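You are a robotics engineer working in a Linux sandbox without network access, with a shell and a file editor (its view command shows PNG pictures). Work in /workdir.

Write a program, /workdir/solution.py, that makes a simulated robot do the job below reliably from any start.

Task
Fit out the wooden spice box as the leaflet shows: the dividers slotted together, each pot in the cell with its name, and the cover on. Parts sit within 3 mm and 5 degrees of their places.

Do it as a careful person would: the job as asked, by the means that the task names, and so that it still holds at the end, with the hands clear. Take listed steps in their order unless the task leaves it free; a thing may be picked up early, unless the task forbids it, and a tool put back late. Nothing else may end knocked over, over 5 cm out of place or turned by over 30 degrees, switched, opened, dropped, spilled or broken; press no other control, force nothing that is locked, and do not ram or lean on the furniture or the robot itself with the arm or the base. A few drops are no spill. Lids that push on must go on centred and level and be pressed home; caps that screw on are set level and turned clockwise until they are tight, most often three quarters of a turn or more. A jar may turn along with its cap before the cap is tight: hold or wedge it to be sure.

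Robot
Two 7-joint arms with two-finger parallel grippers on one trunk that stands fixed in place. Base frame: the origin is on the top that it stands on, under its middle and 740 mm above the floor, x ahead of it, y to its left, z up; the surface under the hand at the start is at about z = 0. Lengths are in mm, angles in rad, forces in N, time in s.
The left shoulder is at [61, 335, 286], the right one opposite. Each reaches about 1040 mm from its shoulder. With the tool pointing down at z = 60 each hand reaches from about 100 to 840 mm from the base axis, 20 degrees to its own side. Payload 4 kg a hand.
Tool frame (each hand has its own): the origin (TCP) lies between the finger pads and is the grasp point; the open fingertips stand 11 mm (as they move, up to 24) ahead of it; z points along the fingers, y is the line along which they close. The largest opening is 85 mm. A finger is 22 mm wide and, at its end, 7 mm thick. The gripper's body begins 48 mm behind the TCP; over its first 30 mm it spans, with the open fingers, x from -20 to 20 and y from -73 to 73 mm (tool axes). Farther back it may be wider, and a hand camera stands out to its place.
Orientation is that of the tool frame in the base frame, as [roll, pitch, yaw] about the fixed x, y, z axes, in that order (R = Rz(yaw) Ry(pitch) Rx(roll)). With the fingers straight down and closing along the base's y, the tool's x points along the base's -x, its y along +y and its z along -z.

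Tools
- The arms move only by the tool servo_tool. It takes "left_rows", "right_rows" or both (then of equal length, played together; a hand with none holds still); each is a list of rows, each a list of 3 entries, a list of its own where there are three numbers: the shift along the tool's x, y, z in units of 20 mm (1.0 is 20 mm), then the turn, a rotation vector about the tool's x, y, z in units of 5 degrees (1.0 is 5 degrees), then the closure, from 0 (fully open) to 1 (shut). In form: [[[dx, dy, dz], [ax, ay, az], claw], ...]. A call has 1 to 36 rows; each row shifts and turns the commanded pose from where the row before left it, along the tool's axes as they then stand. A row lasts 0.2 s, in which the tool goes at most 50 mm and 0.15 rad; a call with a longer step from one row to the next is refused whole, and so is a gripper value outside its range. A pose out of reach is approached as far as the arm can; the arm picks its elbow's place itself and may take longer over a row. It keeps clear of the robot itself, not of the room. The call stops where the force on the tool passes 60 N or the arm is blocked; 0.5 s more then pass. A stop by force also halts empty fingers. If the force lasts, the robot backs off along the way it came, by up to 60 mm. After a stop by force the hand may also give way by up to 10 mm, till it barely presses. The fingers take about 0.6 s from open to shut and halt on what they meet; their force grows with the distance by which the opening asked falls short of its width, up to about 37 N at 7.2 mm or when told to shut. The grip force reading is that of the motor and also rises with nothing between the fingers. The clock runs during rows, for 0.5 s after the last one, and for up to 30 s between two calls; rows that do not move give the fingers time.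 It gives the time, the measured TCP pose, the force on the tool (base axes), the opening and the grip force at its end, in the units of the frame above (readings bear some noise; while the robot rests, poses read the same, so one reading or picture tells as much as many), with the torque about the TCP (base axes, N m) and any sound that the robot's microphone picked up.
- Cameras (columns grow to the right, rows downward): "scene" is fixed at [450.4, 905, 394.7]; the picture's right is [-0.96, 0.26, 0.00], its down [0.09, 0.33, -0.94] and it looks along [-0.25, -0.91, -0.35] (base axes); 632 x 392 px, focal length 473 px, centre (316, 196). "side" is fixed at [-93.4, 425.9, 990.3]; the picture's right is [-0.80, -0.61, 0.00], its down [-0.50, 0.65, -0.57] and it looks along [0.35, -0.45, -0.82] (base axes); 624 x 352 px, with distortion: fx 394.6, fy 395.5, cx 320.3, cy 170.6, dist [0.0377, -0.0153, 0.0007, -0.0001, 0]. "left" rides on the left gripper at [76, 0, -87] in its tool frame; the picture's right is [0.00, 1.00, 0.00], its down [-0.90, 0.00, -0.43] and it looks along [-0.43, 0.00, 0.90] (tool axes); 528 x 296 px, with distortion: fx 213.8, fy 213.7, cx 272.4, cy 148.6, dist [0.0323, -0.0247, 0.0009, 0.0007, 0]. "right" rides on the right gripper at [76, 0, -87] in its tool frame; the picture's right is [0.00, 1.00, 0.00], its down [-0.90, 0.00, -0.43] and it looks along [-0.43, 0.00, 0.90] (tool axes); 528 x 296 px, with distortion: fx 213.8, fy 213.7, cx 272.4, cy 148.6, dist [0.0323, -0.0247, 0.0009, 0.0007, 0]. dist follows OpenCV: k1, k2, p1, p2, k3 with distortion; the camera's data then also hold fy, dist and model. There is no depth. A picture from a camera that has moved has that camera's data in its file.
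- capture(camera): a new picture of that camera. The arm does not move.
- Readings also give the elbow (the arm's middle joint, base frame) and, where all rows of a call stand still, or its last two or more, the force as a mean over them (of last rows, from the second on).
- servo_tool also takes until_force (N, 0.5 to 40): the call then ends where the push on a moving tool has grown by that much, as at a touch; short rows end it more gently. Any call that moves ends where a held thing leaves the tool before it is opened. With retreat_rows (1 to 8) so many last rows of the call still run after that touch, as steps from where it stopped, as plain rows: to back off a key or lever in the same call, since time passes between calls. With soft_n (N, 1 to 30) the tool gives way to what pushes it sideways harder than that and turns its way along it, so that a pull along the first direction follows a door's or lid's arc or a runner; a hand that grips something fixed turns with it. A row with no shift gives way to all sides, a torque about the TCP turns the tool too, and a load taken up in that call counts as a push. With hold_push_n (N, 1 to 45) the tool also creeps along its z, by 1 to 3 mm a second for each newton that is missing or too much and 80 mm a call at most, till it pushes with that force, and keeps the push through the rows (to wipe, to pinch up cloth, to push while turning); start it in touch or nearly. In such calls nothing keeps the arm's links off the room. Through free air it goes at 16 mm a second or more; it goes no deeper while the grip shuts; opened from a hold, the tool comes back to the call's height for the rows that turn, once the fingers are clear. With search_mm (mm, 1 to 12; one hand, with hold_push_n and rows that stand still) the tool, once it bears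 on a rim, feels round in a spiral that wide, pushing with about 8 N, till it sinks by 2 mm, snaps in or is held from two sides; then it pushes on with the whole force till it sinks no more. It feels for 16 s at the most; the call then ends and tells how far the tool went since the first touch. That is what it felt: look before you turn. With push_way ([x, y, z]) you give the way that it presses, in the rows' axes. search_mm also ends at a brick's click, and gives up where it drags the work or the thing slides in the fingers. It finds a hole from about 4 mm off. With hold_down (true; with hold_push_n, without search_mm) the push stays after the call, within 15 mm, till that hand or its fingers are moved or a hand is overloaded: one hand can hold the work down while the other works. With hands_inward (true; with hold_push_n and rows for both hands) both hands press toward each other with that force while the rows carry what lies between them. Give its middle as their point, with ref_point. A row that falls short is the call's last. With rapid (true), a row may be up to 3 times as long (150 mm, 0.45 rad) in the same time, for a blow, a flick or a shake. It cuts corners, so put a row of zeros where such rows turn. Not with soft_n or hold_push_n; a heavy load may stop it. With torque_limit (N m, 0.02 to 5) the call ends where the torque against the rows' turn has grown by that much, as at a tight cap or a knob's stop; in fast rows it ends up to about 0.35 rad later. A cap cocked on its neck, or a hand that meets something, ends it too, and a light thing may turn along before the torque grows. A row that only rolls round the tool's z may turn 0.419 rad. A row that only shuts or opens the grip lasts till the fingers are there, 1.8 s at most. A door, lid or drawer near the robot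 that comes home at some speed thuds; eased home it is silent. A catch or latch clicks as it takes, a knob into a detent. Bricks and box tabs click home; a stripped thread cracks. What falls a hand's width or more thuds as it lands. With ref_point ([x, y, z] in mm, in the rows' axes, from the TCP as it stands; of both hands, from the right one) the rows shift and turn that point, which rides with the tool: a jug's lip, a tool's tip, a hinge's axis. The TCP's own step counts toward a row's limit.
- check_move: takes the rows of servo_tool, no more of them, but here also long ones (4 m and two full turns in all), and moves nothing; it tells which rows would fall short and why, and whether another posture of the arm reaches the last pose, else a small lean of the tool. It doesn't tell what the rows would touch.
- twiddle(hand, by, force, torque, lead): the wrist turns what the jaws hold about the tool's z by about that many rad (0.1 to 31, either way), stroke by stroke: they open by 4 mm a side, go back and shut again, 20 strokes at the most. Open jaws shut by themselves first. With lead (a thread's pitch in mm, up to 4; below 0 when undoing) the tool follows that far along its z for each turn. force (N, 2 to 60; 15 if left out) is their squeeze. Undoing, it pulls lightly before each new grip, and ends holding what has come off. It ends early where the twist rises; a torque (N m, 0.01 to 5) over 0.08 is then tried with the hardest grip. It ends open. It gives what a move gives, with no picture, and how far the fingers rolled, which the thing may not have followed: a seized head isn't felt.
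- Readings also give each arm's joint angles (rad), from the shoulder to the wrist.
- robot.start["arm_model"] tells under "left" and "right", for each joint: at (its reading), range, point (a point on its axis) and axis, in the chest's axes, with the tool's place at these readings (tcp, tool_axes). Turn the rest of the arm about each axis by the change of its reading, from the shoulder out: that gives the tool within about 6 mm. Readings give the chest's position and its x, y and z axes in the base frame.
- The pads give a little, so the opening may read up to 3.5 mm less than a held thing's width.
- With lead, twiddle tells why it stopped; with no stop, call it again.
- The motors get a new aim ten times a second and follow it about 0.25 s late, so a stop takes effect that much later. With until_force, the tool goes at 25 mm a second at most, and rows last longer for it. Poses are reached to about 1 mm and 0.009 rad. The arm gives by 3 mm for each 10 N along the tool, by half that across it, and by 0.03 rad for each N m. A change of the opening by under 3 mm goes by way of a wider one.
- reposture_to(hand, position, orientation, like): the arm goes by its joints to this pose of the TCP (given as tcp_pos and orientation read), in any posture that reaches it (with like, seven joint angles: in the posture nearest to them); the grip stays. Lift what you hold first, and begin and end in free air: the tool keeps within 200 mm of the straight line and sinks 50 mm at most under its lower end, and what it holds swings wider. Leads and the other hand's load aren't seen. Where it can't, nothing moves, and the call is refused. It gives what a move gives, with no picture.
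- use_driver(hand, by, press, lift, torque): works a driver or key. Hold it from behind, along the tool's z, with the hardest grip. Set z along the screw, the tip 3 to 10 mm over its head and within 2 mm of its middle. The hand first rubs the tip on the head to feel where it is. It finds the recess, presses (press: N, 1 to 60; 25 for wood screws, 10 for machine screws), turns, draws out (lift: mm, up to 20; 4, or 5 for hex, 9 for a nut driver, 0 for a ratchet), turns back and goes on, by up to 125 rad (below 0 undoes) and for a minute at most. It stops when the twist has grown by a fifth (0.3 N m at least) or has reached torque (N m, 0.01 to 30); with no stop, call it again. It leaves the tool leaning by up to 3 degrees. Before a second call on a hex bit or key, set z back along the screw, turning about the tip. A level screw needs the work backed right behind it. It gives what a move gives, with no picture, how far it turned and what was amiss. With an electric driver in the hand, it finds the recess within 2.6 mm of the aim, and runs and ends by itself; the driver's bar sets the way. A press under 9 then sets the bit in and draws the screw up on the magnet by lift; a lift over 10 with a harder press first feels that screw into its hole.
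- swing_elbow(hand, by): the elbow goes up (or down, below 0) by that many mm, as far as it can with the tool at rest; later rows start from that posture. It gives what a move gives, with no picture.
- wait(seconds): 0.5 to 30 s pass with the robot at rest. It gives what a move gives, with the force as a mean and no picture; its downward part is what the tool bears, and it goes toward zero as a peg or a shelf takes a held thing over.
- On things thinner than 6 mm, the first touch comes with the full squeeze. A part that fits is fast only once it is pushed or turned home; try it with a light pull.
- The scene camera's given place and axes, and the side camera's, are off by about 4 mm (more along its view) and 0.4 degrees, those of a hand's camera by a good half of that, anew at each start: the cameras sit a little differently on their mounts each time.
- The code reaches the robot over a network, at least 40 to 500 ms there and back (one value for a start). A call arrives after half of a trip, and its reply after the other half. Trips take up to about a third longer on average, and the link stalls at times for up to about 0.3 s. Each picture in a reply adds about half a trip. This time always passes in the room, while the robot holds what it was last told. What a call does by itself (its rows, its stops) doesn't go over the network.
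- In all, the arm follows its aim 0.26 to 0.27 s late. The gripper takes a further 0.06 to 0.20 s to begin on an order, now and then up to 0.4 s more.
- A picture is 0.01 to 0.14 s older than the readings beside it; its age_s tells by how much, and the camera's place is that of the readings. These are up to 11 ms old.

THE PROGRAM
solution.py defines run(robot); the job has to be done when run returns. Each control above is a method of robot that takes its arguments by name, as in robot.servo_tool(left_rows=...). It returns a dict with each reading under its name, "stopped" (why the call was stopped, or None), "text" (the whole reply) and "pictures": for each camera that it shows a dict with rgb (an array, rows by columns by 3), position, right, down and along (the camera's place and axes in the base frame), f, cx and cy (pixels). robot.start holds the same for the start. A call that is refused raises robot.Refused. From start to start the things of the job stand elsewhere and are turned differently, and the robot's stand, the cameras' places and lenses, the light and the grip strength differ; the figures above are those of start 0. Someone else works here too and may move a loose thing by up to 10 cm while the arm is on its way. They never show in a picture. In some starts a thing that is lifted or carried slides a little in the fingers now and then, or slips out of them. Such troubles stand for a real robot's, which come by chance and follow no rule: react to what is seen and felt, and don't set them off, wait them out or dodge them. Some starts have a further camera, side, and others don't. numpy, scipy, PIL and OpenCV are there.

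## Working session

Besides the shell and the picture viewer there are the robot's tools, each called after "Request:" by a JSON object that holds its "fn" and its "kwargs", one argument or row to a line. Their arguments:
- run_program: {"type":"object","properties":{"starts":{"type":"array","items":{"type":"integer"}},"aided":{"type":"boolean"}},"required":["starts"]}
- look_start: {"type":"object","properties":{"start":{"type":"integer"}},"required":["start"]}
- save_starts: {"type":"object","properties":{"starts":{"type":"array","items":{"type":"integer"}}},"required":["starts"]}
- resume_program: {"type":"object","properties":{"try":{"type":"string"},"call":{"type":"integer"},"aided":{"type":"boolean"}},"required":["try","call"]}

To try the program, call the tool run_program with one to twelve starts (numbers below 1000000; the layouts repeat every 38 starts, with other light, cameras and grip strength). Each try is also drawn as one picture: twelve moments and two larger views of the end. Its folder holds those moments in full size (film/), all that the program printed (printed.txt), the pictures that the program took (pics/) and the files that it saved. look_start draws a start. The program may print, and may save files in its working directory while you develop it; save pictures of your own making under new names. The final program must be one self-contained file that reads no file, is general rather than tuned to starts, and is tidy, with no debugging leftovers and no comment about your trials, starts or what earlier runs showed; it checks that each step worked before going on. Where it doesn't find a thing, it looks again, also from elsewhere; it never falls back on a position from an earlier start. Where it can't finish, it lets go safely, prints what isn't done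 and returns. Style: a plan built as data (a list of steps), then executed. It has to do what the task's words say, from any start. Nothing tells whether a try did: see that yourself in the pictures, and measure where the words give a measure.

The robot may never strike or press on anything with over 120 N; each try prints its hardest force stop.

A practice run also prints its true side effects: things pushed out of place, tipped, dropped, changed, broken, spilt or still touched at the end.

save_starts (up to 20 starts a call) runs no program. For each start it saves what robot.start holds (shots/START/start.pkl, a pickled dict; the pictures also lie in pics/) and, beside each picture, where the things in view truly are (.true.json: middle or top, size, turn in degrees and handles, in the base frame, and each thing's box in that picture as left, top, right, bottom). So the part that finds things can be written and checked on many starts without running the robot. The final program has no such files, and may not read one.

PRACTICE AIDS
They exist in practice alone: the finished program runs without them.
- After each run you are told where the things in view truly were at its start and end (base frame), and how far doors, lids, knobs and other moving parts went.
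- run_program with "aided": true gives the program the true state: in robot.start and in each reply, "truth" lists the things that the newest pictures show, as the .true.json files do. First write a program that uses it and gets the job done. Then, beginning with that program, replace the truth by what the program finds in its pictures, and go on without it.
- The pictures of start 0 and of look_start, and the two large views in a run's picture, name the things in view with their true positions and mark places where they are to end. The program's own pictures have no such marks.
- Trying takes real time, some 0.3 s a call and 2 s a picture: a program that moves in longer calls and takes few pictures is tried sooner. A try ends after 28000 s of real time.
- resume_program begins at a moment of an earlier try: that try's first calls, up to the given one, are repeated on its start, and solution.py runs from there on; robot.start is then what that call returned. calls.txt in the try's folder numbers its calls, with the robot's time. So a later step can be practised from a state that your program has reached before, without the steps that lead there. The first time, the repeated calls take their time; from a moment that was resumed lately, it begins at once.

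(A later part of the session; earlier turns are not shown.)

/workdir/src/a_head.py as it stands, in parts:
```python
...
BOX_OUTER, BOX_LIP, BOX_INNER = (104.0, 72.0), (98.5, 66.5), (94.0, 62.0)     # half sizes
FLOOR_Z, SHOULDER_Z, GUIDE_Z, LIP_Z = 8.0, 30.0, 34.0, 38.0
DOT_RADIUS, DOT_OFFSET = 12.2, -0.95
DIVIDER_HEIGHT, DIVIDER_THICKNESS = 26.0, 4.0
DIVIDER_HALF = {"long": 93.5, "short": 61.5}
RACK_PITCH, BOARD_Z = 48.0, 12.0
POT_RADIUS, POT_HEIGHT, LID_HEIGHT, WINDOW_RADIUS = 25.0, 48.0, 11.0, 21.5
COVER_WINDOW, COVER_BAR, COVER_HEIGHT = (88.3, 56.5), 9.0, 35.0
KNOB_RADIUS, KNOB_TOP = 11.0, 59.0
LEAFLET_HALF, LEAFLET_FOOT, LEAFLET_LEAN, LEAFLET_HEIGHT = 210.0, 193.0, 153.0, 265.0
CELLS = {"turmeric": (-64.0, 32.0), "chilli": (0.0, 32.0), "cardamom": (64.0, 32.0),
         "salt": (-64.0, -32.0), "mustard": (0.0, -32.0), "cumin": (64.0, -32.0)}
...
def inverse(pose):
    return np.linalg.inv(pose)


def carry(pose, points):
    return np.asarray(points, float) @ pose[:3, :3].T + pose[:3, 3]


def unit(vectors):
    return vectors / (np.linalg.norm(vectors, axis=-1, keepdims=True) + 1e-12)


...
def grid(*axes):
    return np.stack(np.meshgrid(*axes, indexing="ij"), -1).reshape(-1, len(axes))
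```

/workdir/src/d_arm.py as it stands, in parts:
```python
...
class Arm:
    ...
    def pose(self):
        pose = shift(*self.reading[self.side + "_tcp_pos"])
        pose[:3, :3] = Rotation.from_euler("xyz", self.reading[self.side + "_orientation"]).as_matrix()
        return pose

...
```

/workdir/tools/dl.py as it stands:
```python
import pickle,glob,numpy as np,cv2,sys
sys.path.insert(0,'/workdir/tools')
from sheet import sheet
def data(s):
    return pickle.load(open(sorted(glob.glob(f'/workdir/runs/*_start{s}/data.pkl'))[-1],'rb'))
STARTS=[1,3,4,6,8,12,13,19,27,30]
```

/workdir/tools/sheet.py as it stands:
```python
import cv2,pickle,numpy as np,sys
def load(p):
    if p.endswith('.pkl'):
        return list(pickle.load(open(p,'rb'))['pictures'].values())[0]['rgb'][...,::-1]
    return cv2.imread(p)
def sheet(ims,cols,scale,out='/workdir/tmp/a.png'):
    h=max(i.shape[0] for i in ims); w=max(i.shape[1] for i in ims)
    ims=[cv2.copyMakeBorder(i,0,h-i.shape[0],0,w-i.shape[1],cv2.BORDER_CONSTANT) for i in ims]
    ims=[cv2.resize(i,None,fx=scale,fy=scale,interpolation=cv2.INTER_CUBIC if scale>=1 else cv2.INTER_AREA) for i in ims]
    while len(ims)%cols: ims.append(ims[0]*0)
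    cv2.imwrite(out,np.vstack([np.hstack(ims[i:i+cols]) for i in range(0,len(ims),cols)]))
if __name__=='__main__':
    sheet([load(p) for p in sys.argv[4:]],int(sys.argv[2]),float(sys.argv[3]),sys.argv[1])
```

View /workdir/tmp/a.png

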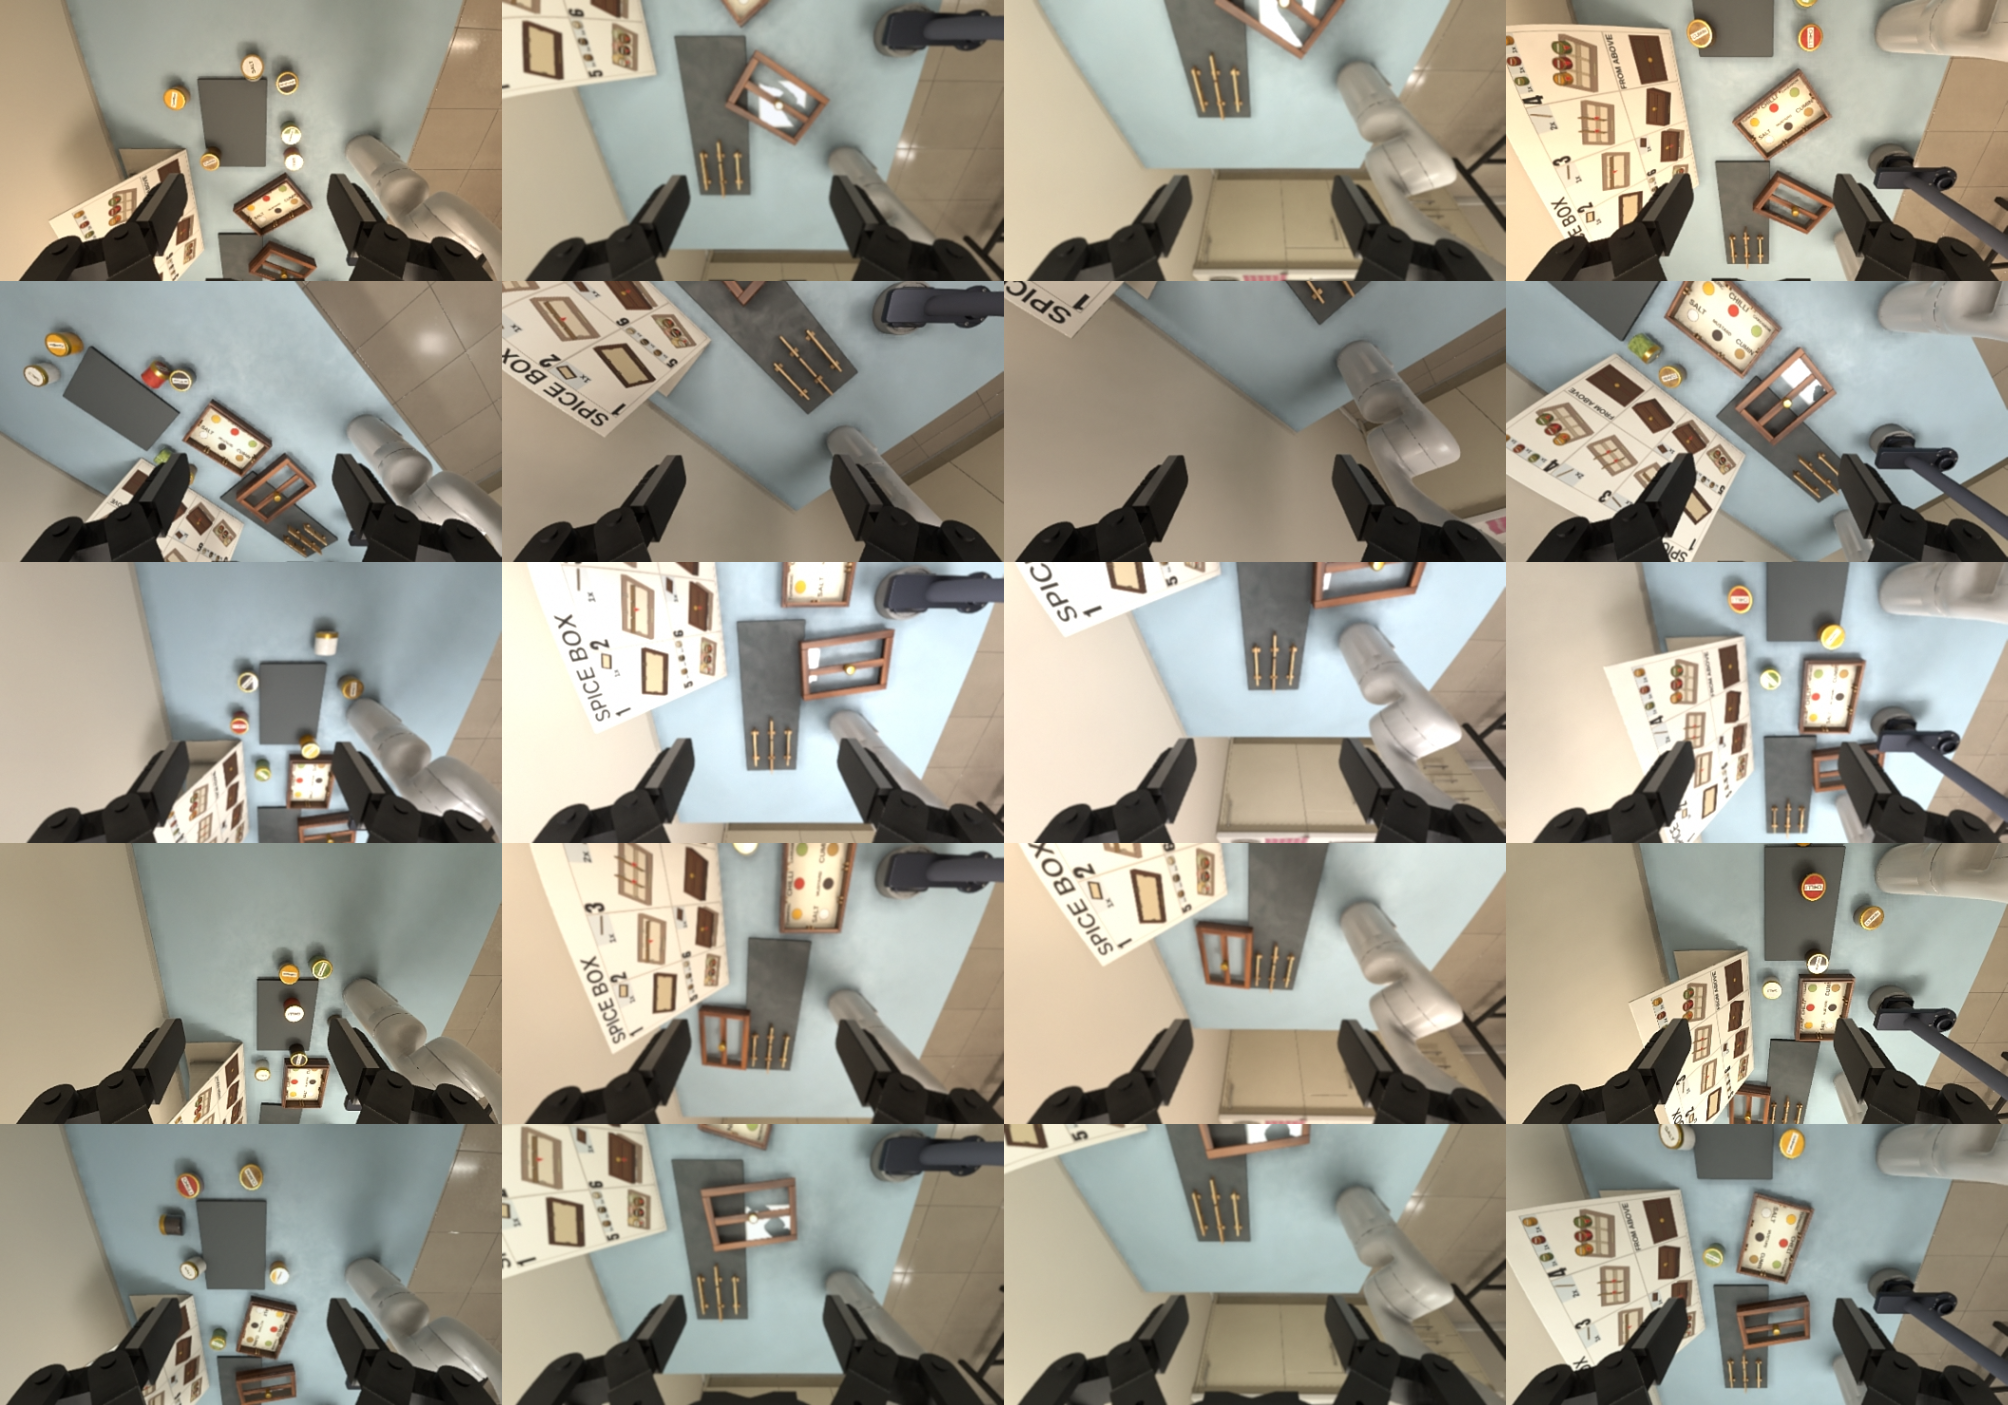

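```bash
cd /workdir && python3 -c "
import sys; sys.path.insert(0,'tools')
from dl import *
def proj(p,P):
    R=np.array([p['right'],p['down'],p['along']]).T; q=(np.array(P)-p['position'])@R
    return p['f']*q[0]/q[2]+p['cx'],p['fy']*q[1]/q[2]+p['cy']
ims=[]
for s in STARTS:
    d=data(s); row=[]
    for l in d['log']:
        if ' pot' in l['tag']:
            t=[t for t in d['truth'] if t['name']==l['tag']][0]
            u,v=proj(l['pic'],np.array(t['centre'])+[0,0,10])
            row.append(cv2.getRectSubPix(l['pic']['rgb'][...,::-1].copy(),(84,84),(u,v)))
    while len(row)<12: row.append(row[0]*0)
    ims+=row
sheet(ims,12,2,'tmp/a.png')
ims=[]
for s in STARTS:
    d=data(s)
    for tag in ('box','cover','dividers'):
        ims+=[l['pic']['rgb'][:200,120:420,::-1] for l in d['log'] if l['tag']==tag]
sheet(ims,6,1,'tmp/b.png')
"
```

```text
(no output)
```

View /workdir/tmp/a.png

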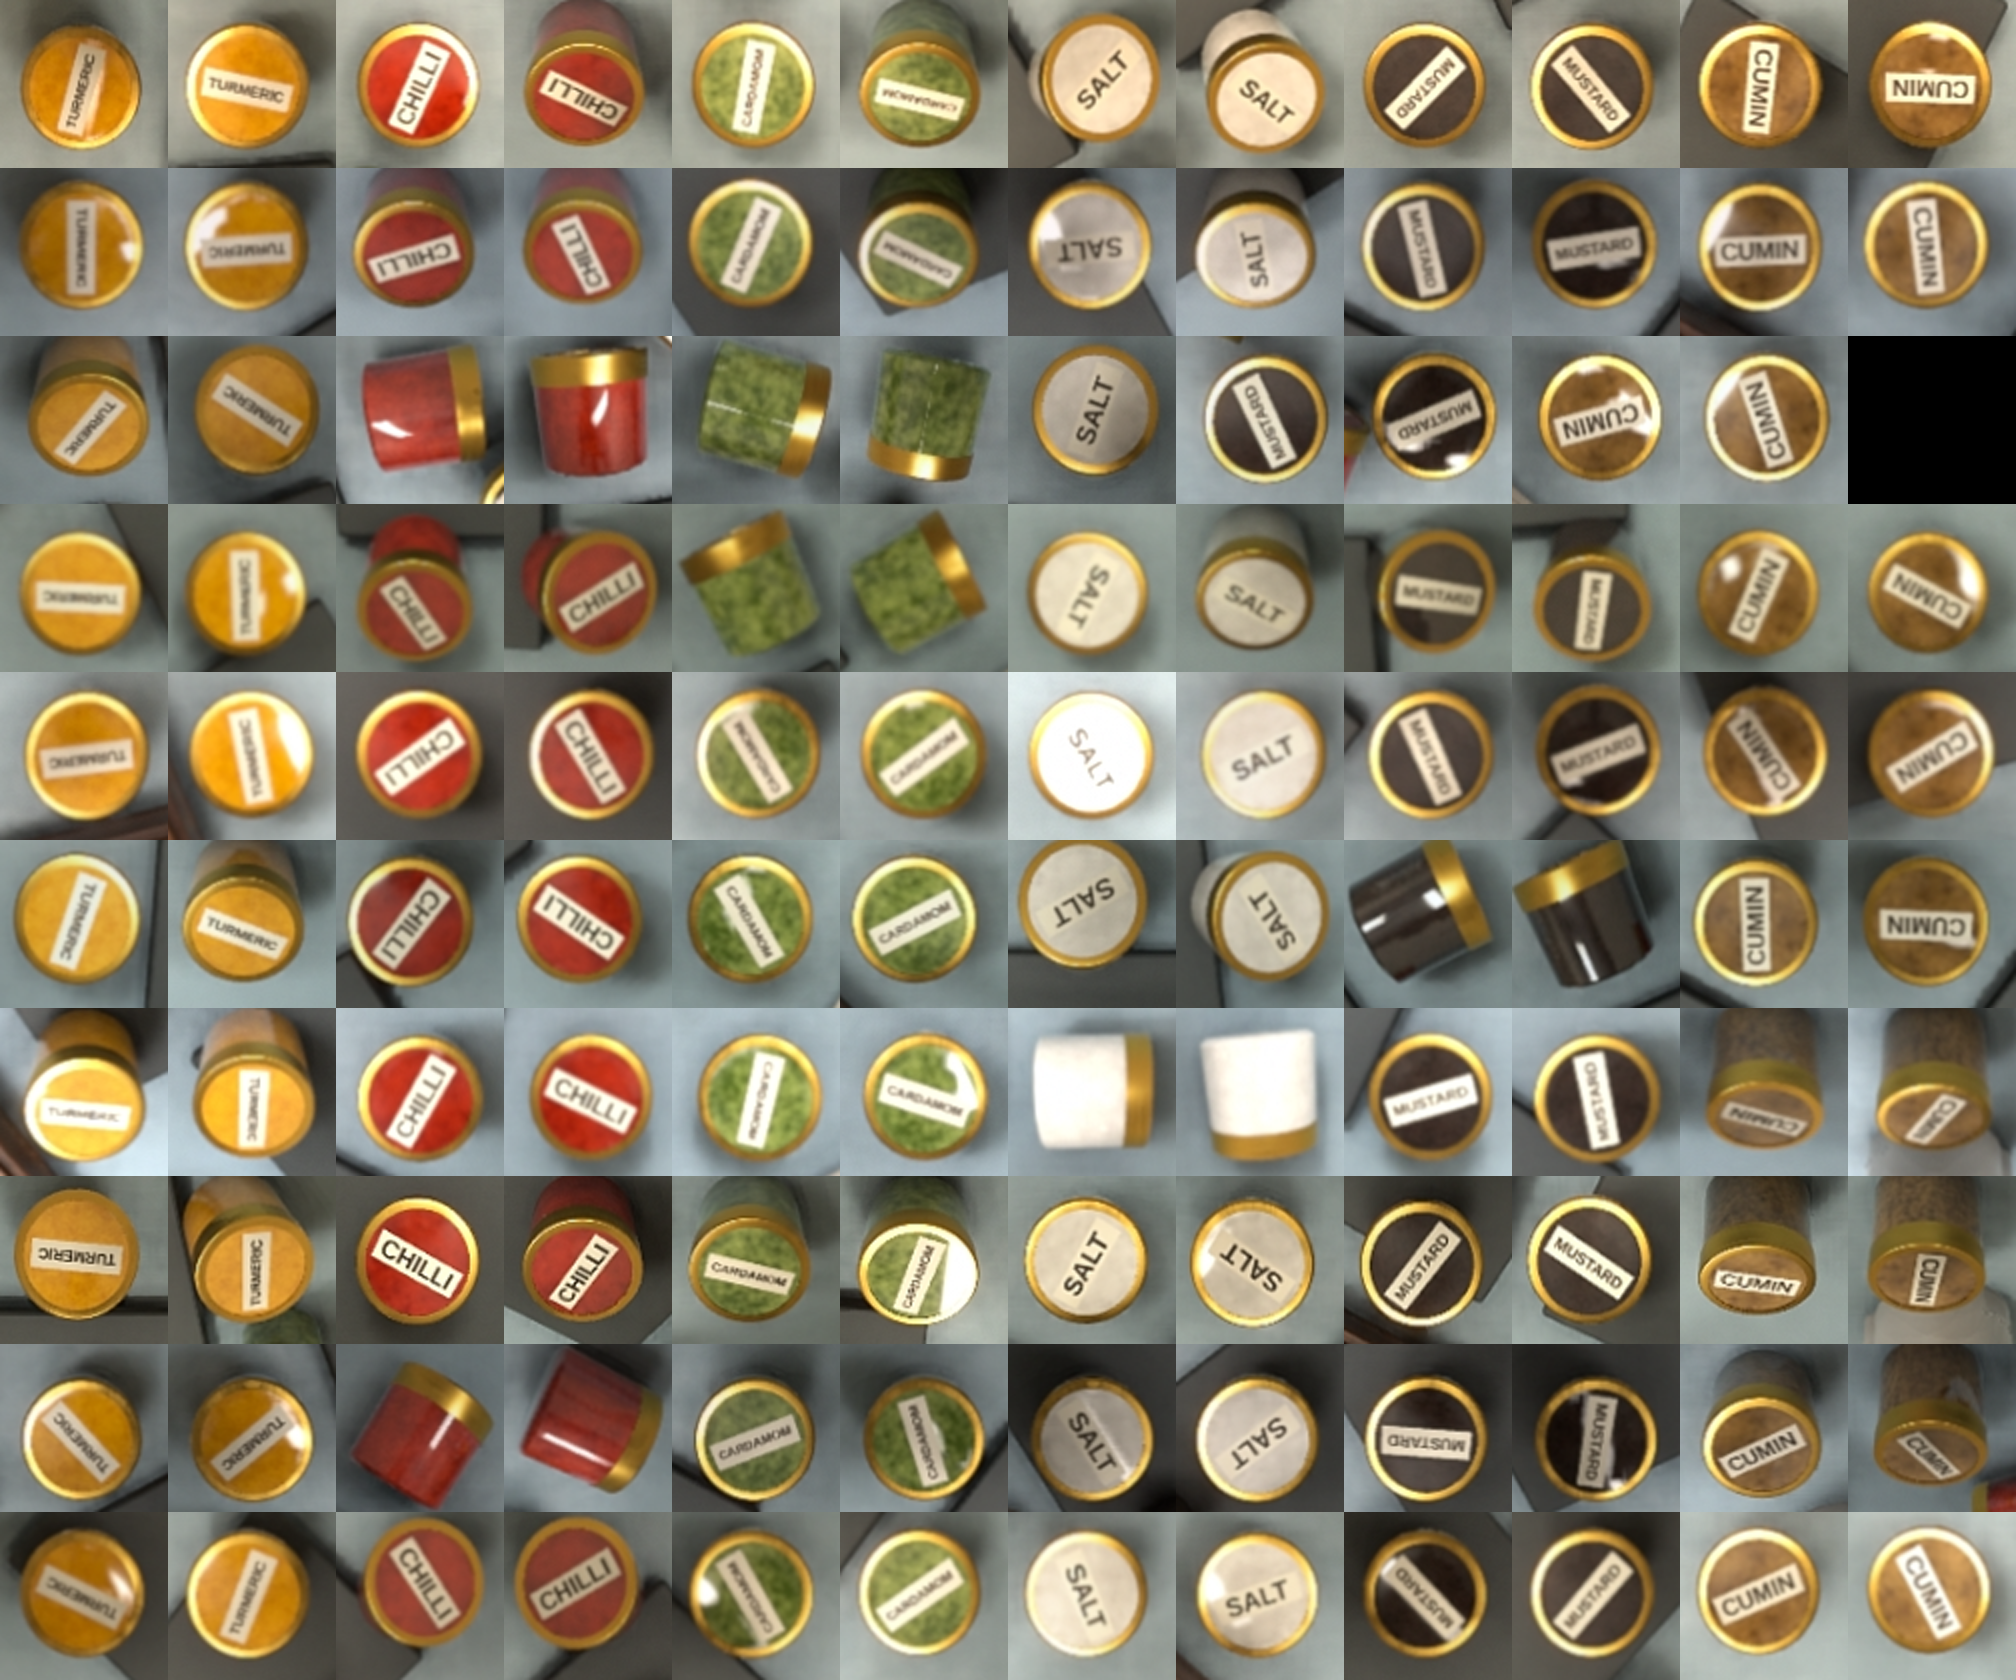

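View /workdir/tmp/b.png

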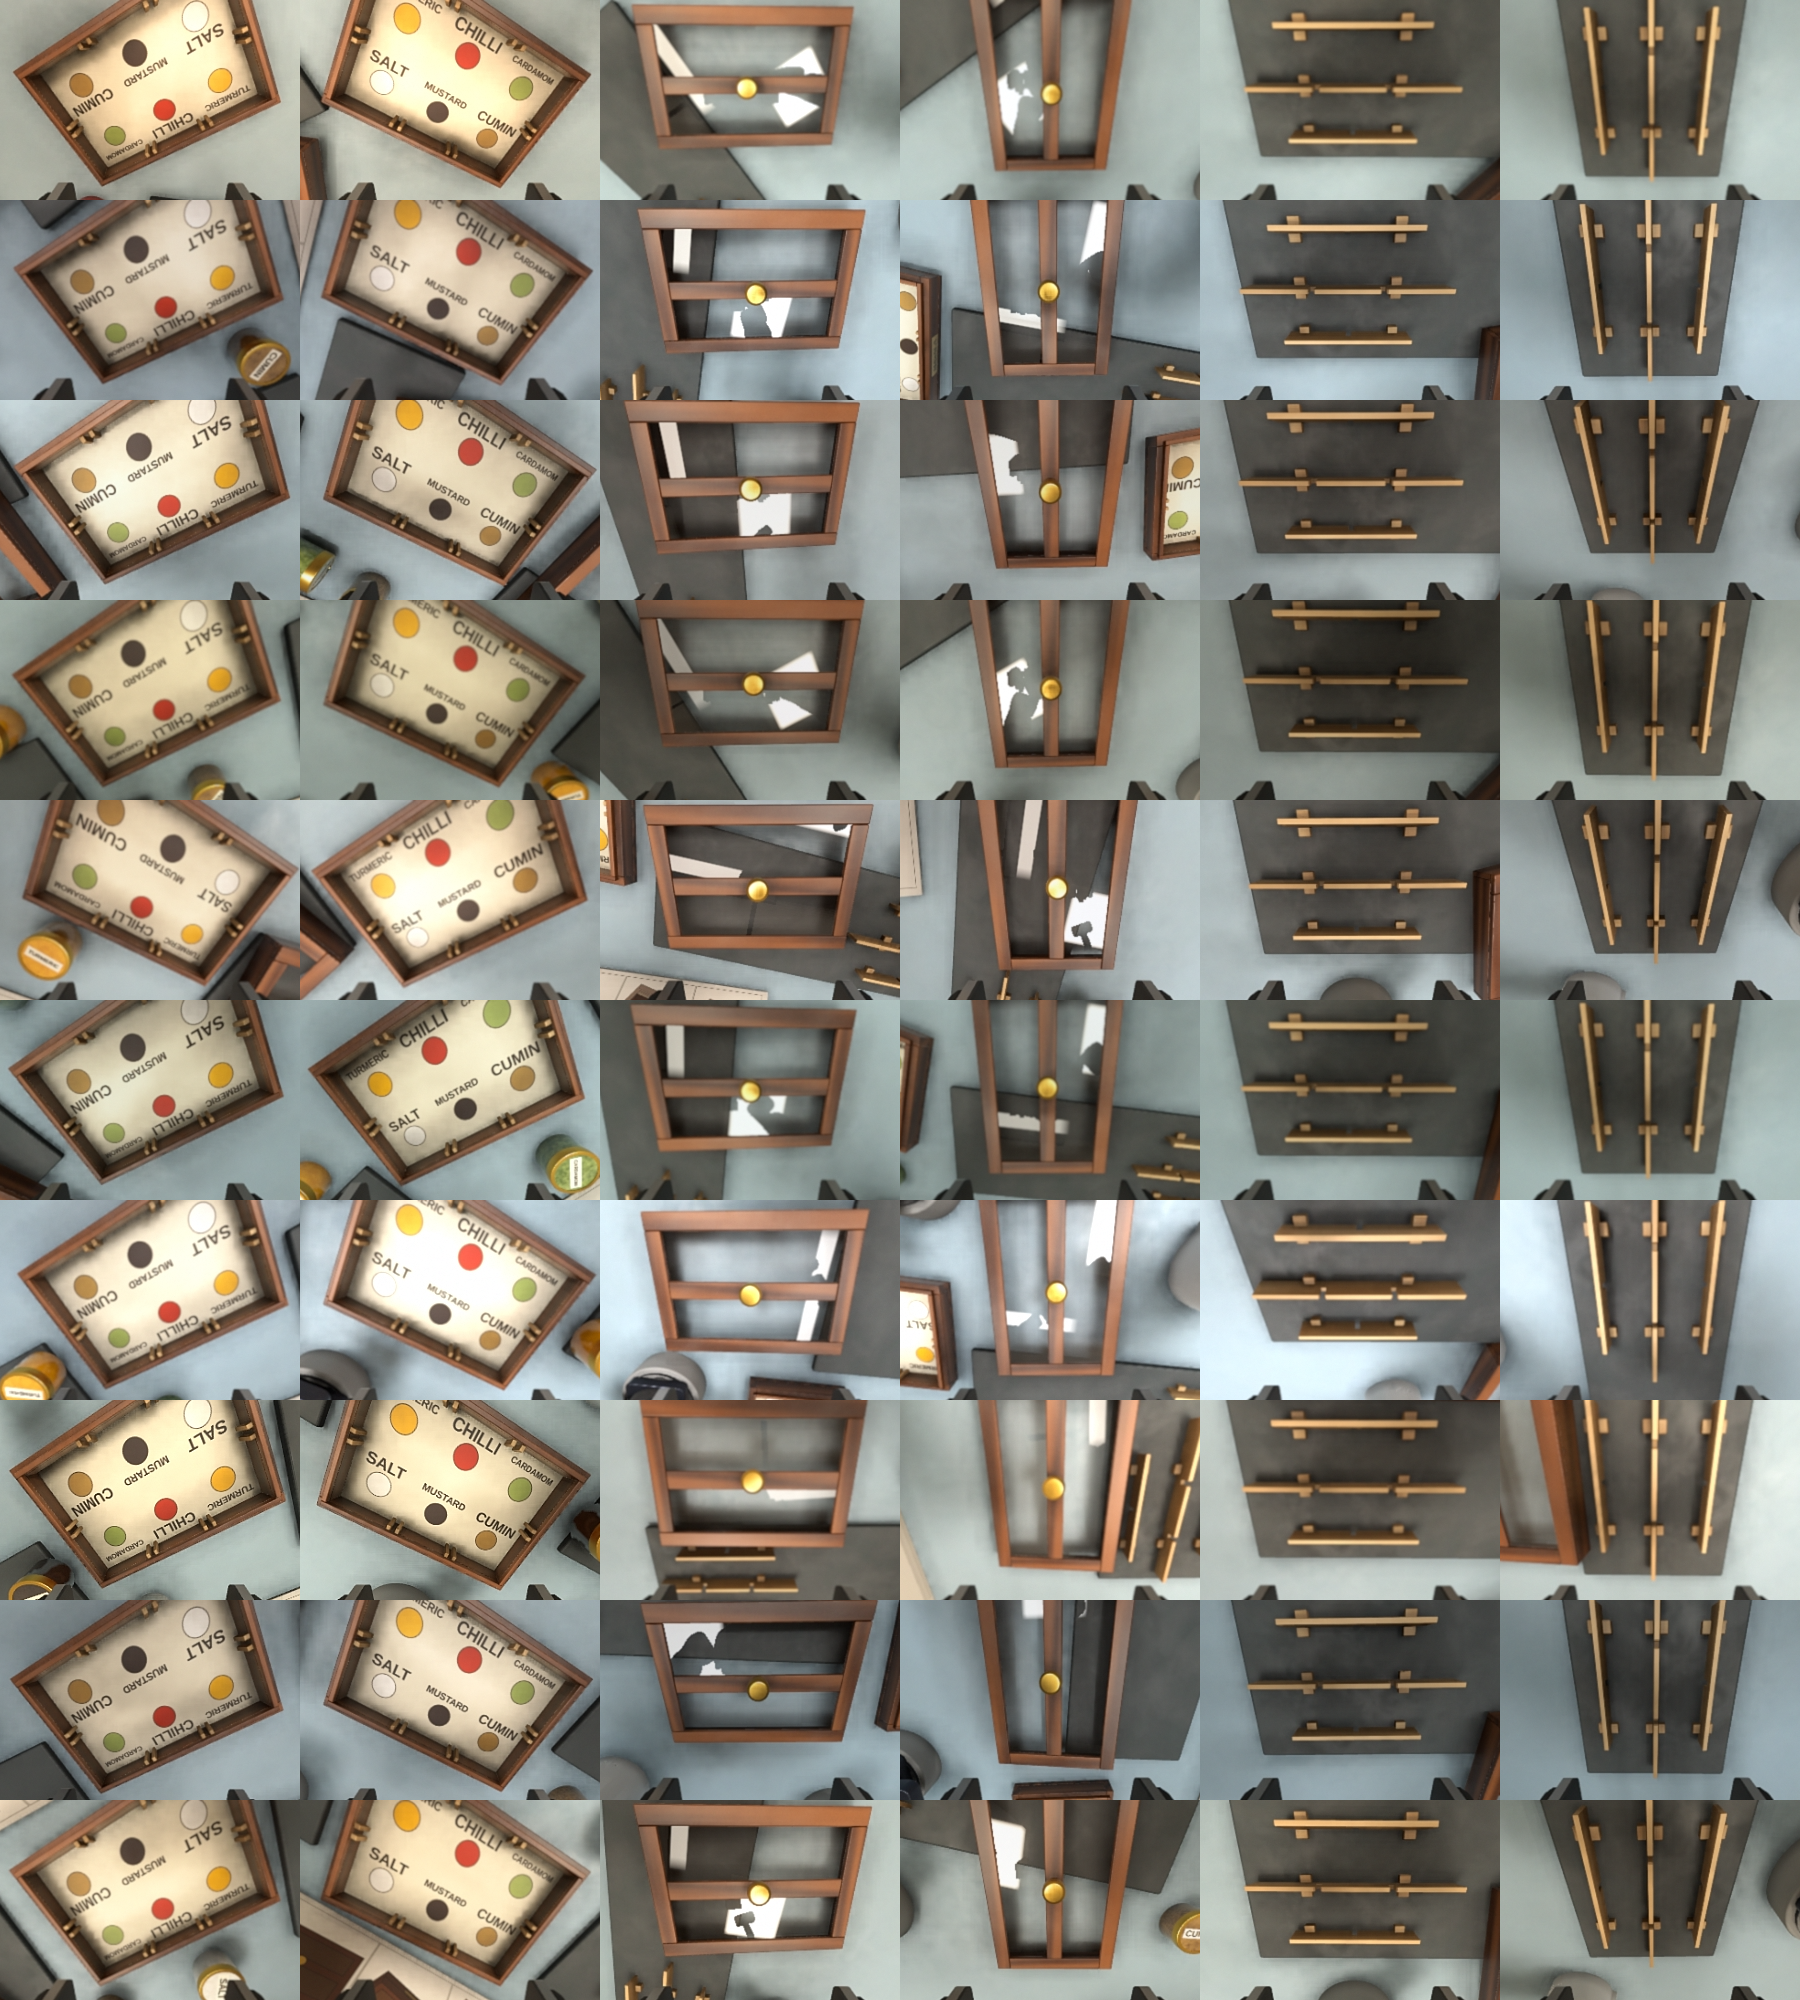

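```bash
cd /workdir && cat > tools/c1.py <<'E'
import sys; sys.path.insert(0,'/workdir/tools')
from dl import *
exec(open('/workdir/src/a_head.py').read())
np.set_printoptions(precision=2,suppress=True,linewidth=200)
def proj(p,P):
    R=np.array([p['right'],p['down'],p['along']]).T; q=(np.array(P,float)-p['position'])@R
    x=q[...,0]/q[...,2]; y=q[...,1]/q[...,2]; r=x*x+y*y; g=1+r*(p['dist'][0]+r*p['dist'][1])
    return np.stack([p['f']*x*g+p['cx'],p['fy']*y*g+p['cy']],-1)
# chroma histograms of each picture: where is the table?
ims=[]
for s in (1,6,13,19,30):
    for l in [data(s)['log'][k] for k in (0,1,2,3,4,6,8,-3,-1)]:
        im=cv2.GaussianBlur(l['pic']['rgb'].astype(np.float32),(0,0),1)+4
        L=np.log(im); u=L[...,0]-L[...,2]; v=L[...,1]-(L[...,0]+L[...,2])/2
        ok=(im.max(-1)<250)&(im.mean(-1)>60)
        H=np.histogram2d(v[ok],u[ok],[100,200],[[-.25,.25],[-.4,.6]])[0]
        H=np.clip(np.log1p(H)*35,0,255).astype(np.uint8); H=cv2.applyColorMap(H,cv2.COLORMAP_JET); H[:,80]=255;H[50]=255
        ims.append(np.vstack([cv2.resize(l['pic']['rgb'][...,::-1],(200,112),interpolation=cv2.INTER_AREA),H]))
sheet(ims,9,1,'/workdir/tmp/a.png')
E
python3 tools/c1.py
```

```text
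(no output)
```

View /workdir/tmp/a.png

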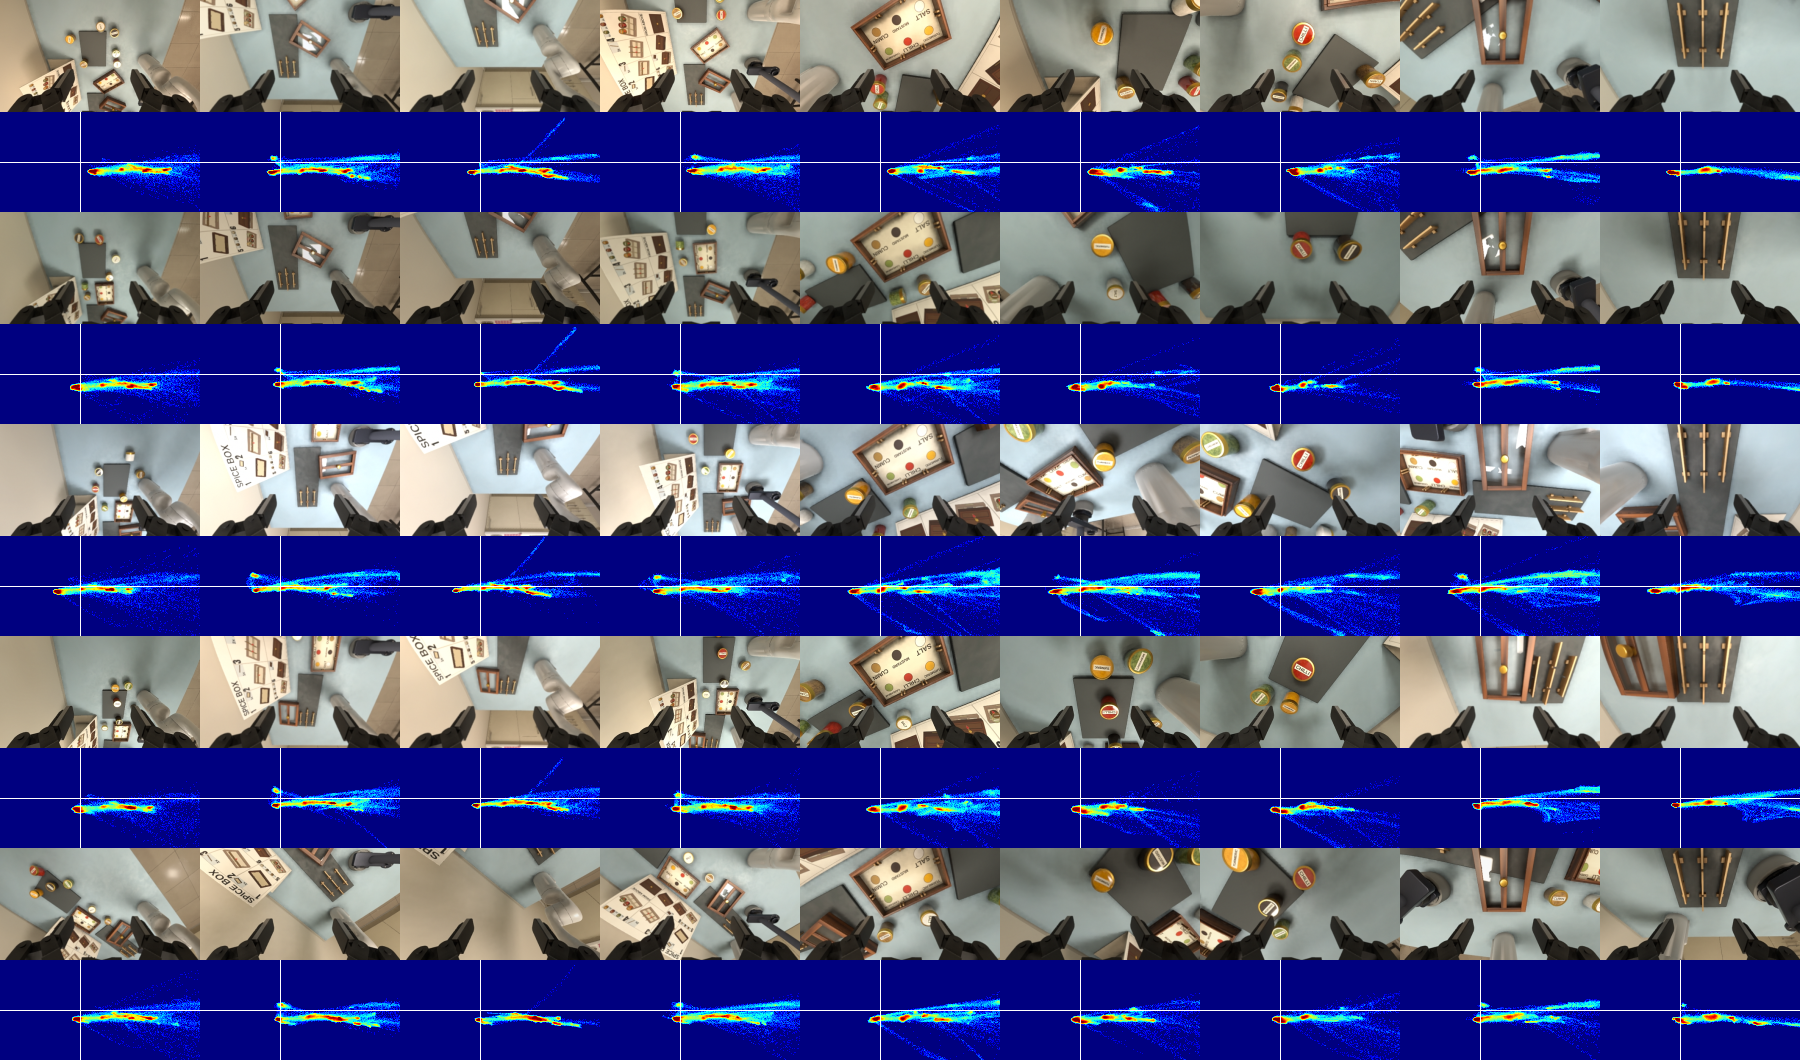

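```bash
cd /workdir && cat > src/b_shapes.py <<'E'
# ---------------------------------------------------------------------------------------------
# Shapes: what the cameras should see, and what the hands must not hit
# ---------------------------------------------------------------------------------------------
MATERIALS = ["table", "board", "walnut", "beech", "paper", "brass", *CELLS]


def cuboid(material, x, y, z):
    return MATERIALS.index(material), False, np.array([x, y, z], float)


def disc(material, radius, z, x=0.0, y=0.0):
    return MATERIALS.index(material), True, np.array([(x - radius, x + radius), (y - radius, y + radius), z])


def frame(material, outer, inner, z):
    """Four cuboids round a rectangular opening."""
    return ([cuboid(material, (-outer[0], outer[0]), sorted((s * inner[1], s * outer[1])), z) for s in (-1, 1)]
            + [cuboid(material, sorted((s * inner[0], s * outer[0])), (-inner[1], inner[1]), z) for s in (-1, 1)])


class Shape:
    """Cuboids and upright cylinders, square to the shape's own axes."""

    def __init__(self, solids):
        self.material, self.round, spans = map(np.array, zip(*solids))
        self.middle, self.half = spans.mean(-1), np.ptp(spans, axis=-1) / 2
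        self.low, self.high = spans[..., 0].min(0), spans[..., 1].max(0)
        points, tangents = [], []
        for middle, half, is_round in zip(self.middle, self.half, self.round):
            if is_round:
                angles = np.linspace(0, 2 * np.pi, 40, endpoint=False)
                for end in (-1, 1)[int(half[2] < 1):]:
                    points += [middle + half * [np.cos(a), np.sin(a), end] for a in angles]
                    tangents += [[-np.sin(a), np.cos(a), 0] for a in angles]
                continue
            for axis, ends in itertools.product(range(3), grid([-1, 1], [-1, 1])):
                count = max(int(half[axis] / 2), 2)
                shares = (np.arange(count) + 0.5) * 2 / count - 1
                points += [middle + half * np.insert(ends * 1.0, axis, share) for share in shares]
                tangents += [np.eye(3)[axis]] * count
        self.points, self.tangents = np.array(points), np.array(tangents)

    def edges(self, eye):
        """Points and directions of all edges, with the cylinders' outlines as seen from eye."""
        points, tangents = [self.points], [self.tangents]
        for middle, half in zip(self.middle[self.round], self.half[self.round]):
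            out = (eye - middle)[:2]
            count = int(half[2] / 1.5)
            if count and np.hypot(*out) > half[0]:
                sides = np.arctan2(out[1], out[0]) + np.arccos(half[0] / np.hypot(*out)) * np.array([-1, 1])
                angle, share = grid(sides, (np.arange(count) + 0.5) * 2 / count - 1).T
                points.append(middle + half * np.c_[np.cos(angle), np.sin(angle), share])
                tangents.append(np.tile([0.0, 0.0, 1.0], (2 * count, 1)))
        return np.vstack(points), np.vstack(tangents)

    def cast(self, eye, rays):
        """Where rays from eye first meet the shape: distance in ray lengths, material, normal."""
        start = (eye - self.middle)[:, None]
        rays = np.where(np.abs(rays) < 1e-9, 1e-9, rays)
        centre, spread = -start / rays, self.half[:, None] / np.abs(rays)
        across = (rays[:, :2] ** 2).sum(-1)
        nearest = -(start[self.round, :, :2] * rays[:, :2]).sum(-1) / across
        chord = nearest ** 2 - ((start[self.round, :, :2] ** 2).sum(-1) - self.half[self.round, :1] ** 2) / across
        centre[self.round, :, :2] = nearest[..., None]
        spread[self.round, :, :2] = (np.sign(chord) * np.sqrt(np.abs(chord)))[..., None]
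        enter = (centre - spread).max(-1)
        enter[(enter > (centre + spread).min(-1)) | (enter < 0)] = np.inf
        solid, each = enter.argmin(0), np.arange(len(rays))
        normal = -np.eye(3)[(centre - spread)[solid, each].argmax(-1)] * np.sign(rays)
        radial = unit((start[solid, 0] + np.minimum(enter[solid, each], 1e6)[:, None] * rays) * [1, 1, 0])
        curved = self.round[solid] & (normal[:, 2] == 0)
        return enter[solid, each], self.material[solid], np.where(curved[:, None], radial, normal)


def box_shape():
    solids = frame("walnut", BOX_OUTER, BOX_INNER, (0, SHOULDER_Z))
    solids += frame("walnut", BOX_LIP, BOX_INNER, (SHOULDER_Z, LIP_Z))
    long, wide = BOX_INNER
    solids.append(cuboid("paper", (-long, long), (-wide, wide), (0, FLOOR_Z)))
    solids += [disc(name, DOT_RADIUS, (FLOOR_Z, FLOOR_Z + 0.2), x, y + DOT_OFFSET)
               for name, (x, y) in CELLS.items() if name != "salt"]
    for end, side in grid([-1, 1], [-1, 1]):
        beside = np.sort(side * np.array([2.5, 6.5]))
        solids.append(cuboid("beech", sorted((end * (long - 5), end * long)), beside, (FLOOR_Z, GUIDE_Z)))
        solids += [cuboid("beech", x + beside, sorted((end * (wide - 5), end * wide)), (FLOOR_Z, GUIDE_Z))
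                   for x in (-CROSSING, CROSSING)]
    return Shape(solids)


def divider_shape(half, notches, notched):
    """A strip with notches at these x, cut into the span of heights called notched."""
    thick, cuts = (-DIVIDER_THICKNESS / 2, DIVIDER_THICKNESS / 2), [x + s * 2.5 for x in notches for s in (-1, 1)]
    whole = (-DIVIDER_HEIGHT, notched[0]) if notched[1] == 0 else (notched[1], 0)
    return Shape([cuboid("beech", (-half, half), thick, whole)]
                 + [cuboid("beech", x, thick, notched) for x in np.reshape([-half, *cuts, half], (-1, 2))])


def pot_shape(name):
    return Shape([disc(name, JAR_RADIUS, (0, POT_HEIGHT - LID_HEIGHT)),
                  disc("brass", POT_RADIUS, (POT_HEIGHT - LID_HEIGHT, POT_HEIGHT)),
                  disc(name, WINDOW_RADIUS, (POT_HEIGHT, POT_HEIGHT + 0.1))])


def cover_shape():
    top = (COVER_HEIGHT - 6, COVER_HEIGHT)
    return Shape(frame("walnut", BOX_OUTER, np.subtract(BOX_OUTER, 5), (0, top[0]))
                 + frame("walnut", BOX_OUTER, COVER_WINDOW, top)
                 + [cuboid("walnut", (-COVER_WINDOW[0], COVER_WINDOW[0]), (-COVER_BAR, COVER_BAR), top),
                    disc("brass", KNOB_RADIUS / 2, (COVER_HEIGHT, KNOB_FOOT)),
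                    disc("brass", KNOB_RADIUS, (KNOB_FOOT, KNOB_TOP))])


SHAPES = {"box": box_shape(), "cover": cover_shape(),
          "long": divider_shape(DIVIDER_HALF["long"], (-CROSSING, CROSSING), (-DIVIDER_HEIGHT / 2, 0)),
          "short": divider_shape(DIVIDER_HALF["short"], (0,), (-DIVIDER_HEIGHT, -DIVIDER_HEIGHT / 2)),
          **{name: pot_shape(name) for name in CELLS}}


class Thing:
    def __init__(self, kind, pose):
        self.kind, self.pose = kind, pose

    @property
    def shape(self):
        return SHAPES[self.kind]


def cast(things, eye, rays):
    """Distance, material, upward share of the normal and thing's number for each ray; -1 is no thing."""
    depth, material = np.full(len(rays), np.inf), np.zeros(len(rays), int)
    upward, owner = np.ones(len(rays)), np.full(len(rays), -1)
    for number, thing in enumerate(things):
        start, ways = carry(inverse(thing.pose), eye), rays @ thing.pose[:3, :3]
        low, high = thing.shape.low, thing.shape.high
        miss = np.linalg.norm(np.cross(unit(ways), (low + high) / 2 - start), axis=-1)
        near = np.flatnonzero(miss < np.linalg.norm(high - low) / 2)
        if len(near):
            far, stuff, normal = thing.shape.cast(start, ways[near])
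            first = far < depth[near]
            near = near[first]
            depth[near], material[near], owner[near] = far[first], stuff[first], number
            upward[near] = normal[first] @ thing.pose[2, :3]
    return depth, material, upward, owner


E
python3 - <<'E'
import re
s=open('/workdir/src/a_head.py').read()
s=s.replace("DIVIDER_HEIGHT, DIVIDER_THICKNESS = 26.0, 4.0","DIVIDER_HEIGHT, DIVIDER_THICKNESS, CROSSING = 26.0, 4.0, 32.0")
s=s.replace("POT_RADIUS, POT_HEIGHT, LID_HEIGHT, WINDOW_RADIUS = 25.0, 48.0, 11.0, 21.5","POT_RADIUS, JAR_RADIUS, WINDOW_RADIUS = 25.0, 24.0, 21.5\nPOT_HEIGHT, LID_HEIGHT = 48.0, 11.0")
s=s.replace("KNOB_RADIUS, KNOB_TOP = 11.0, 59.0","KNOB_RADIUS, KNOB_FOOT, KNOB_TOP = 11.0, 45.0, 59.0")
open('/workdir/src/a_head.py','w').write(s.rstrip()+'\n\n\n')
E
python3 - <<'E'
import sys; sys.path.insert(0,'/workdir/tools')
from dl import *
import pickle
d=pickle.load(open('/workdir/shots/0/start.pkl','rb')); print(d.keys()); print(d['text'][:1500] if 'text' in d else '')
for s in (1,6):
  for l in data(s)['log'][:5]:
    p=l['pic']; C=np.eye(4); C[:3,:3]=np.array([p['right'],p['down'],p['along']]).T; C[:3,3]=p['position']
    M=np.linalg.inv(l['pose'])@C; print(l['side'],np.round(M[:3,3],2),np.round(M[:3,:3].ravel(),4),p['position'],p['right'],p['f'],p['cx'],p['age_s'])
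E
```

```text
dict_keys(['stopped', 'text', 'clock', 'left_tcp_pos', 'left_orientation', 'left_ft_force', 'left_wrist_torque', 'left_finger_gap', 'left_grasp_force', 'left_joint angles', 'left_elbow', 'right_tcp_pos', 'right_orientation', 'right_ft_force', 'right_wrist_torque', 'right_finger_gap', 'right_grasp_force', 'right_joint angles', 'right_elbow', 'chest position', 'chest axes', 'pictures', 'arm_model'])
clock: 0.0
left_tcp_pos: [537.7, 79.1, 308.8]
left_orientation: [-3.141, 0.0, -3.141]
left_ft_force: [1.1, 0.7, -0.9]
left_wrist_torque: [-0.03, -0.03, 0.03]
left_finger_gap: 85.3
left_grasp_force: 0.1
left_joint angles: [0.255, 0.611, -0.461, 1.063, 0.258, 1.52, 2.487]
left_elbow: [294.5, 275.9, 634.4]
right_tcp_pos: [523.5, -395.6, 248.0]
right_orientation: [-3.141, 0.002, -3.141]
right_ft_force: [0.6, 0.4, -0.2]
right_wrist_torque: [0.0, -0.02, 0.04]
right_finger_gap: 85.2
right_grasp_force: 0.1
right_joint angles: [0.447, 0.541, 0.948, 1.531, -0.449, 1.3, -2.587]
right_elbow: [260.3, -242.9, 642.4]
chest position: [-0.1, -0.0, 285.8]
chest axes: [[1.0, 0.0, 0.0], [0.0, 1.0, 0.0], [0.0, 0.0, 1.0]]
right [ 75.05  -0.15 -85.03] [ 7.000e-04 -9.028e-01 -4.301e-01  1.000e+00  7.000e-04  3.000e-04
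  0.000e+00 -4.301e-01  9.028e-01] [ 349.8 -599.3  515.1] [-1.0e+00 -5.0e-04 -1.6e-03] 213.8 272.4 0.093
left [ 75.3    0.22 -87.2 ] [ 7.000e-04 -9.028e-01 -4.301e-01  1.000e+00  1.000e-04  1.600e-03
 -1.500e-03 -4.302e-01  9.028e-01] [299.2  25.1 519.3] [-1.      0.0015 -0.0021] 213.8 272.4 0.08
left [ 7.554e+01 -8.000e-02 -8.708e+01] [ 9.000e-04 -9.030e-01 -4.297e-01  1.000e+00  1.000e-04  1.700e-03
 -1.500e-03 -4.297e-01  9.030e-01] [298.2  69.  495.5] [-1.0e+00  3.0e-04  2.6e-03] 213.8 272.4 0.073
right [ 75.64  -0.58 -85.2 ] [ 9.000e-04 -9.022e-01 -4.313e-01  1.000e+00  6.000e-04  8.000e-04
 -5.000e-04 -4.313e-01  9.022e-01] [ 349.4 -298.1  515.4] [-1.0e+00  2.3e-03  1.0e-04] 213.8 272.4 0.08
right [ 76.44   1.04 -86.1 ] [-3.000e-04 -9.028e-01 -4.301e-01  1.000e+00 -1.000e-04 -6.000e-04
  5.000e-04 -4.302e-01  9.027e-01] [301.5 -96.1 234.9] [0.9861 0.1661 0.0031] 213.8 272.4 0.104
right [ 75.83  -0.6  -85.75] [ 5.000e-04 -9.033e-01 -4.292e-01  1.000e+00 -1.000e-04  1.400e-03
 -1.300e-03 -4.292e-01  9.033e-01] [ 350.1 -600.5  515.3] [-1.0e+00 -2.3e-03 -3.0e-04] 213.8 272.4 0.123
left [ 75.77  -0.53 -86.95] [-1.300e-03 -9.030e-01 -4.298e-01  1.000e+00 -1.600e-03  5.000e-04
 -1.200e-03 -4.298e-01  9.030e-01] [301.4  24.9 518.6] [-1.      0.0035  0.0028] 213.8 272.4 0.127
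left [ 75.64  -0.17 -87.01] [-1.900e-03 -9.024e-01 -4.308e-01  1.000e+00 -2.300e-03  2.000e-04
 -1.200e-03 -4.308e-01  9.025e-01] [300.6  67.6 494.6] [-1.0e+00 -6.0e-04  2.3e-03] 213.8 272.4 0.124
right [ 76.24  -0.29 -85.4 ] [-2.200e-03 -9.020e-01 -4.317e-01  1.000e+00 -2.200e-03 -6.000e-04
 -3.000e-04 -4.317e-01  9.020e-01] [ 352.4 -300.   514.7] [-1.0e+00  4.0e-04  5.9e-03] 213.8 272.4 0.118
right [ 7.504e+01  5.000e-02 -8.553e+01] [-1.600e-03 -9.030e-01 -4.297e-01  1.000e+00 -7.000e-04 -2.100e-03
  1.600e-03 -4.296e-01  9.030e-01] [ 300.5 -116.3  231.9] [ 0.4225  0.9064 -0.001 ] 213.8 272.4 0.133
```

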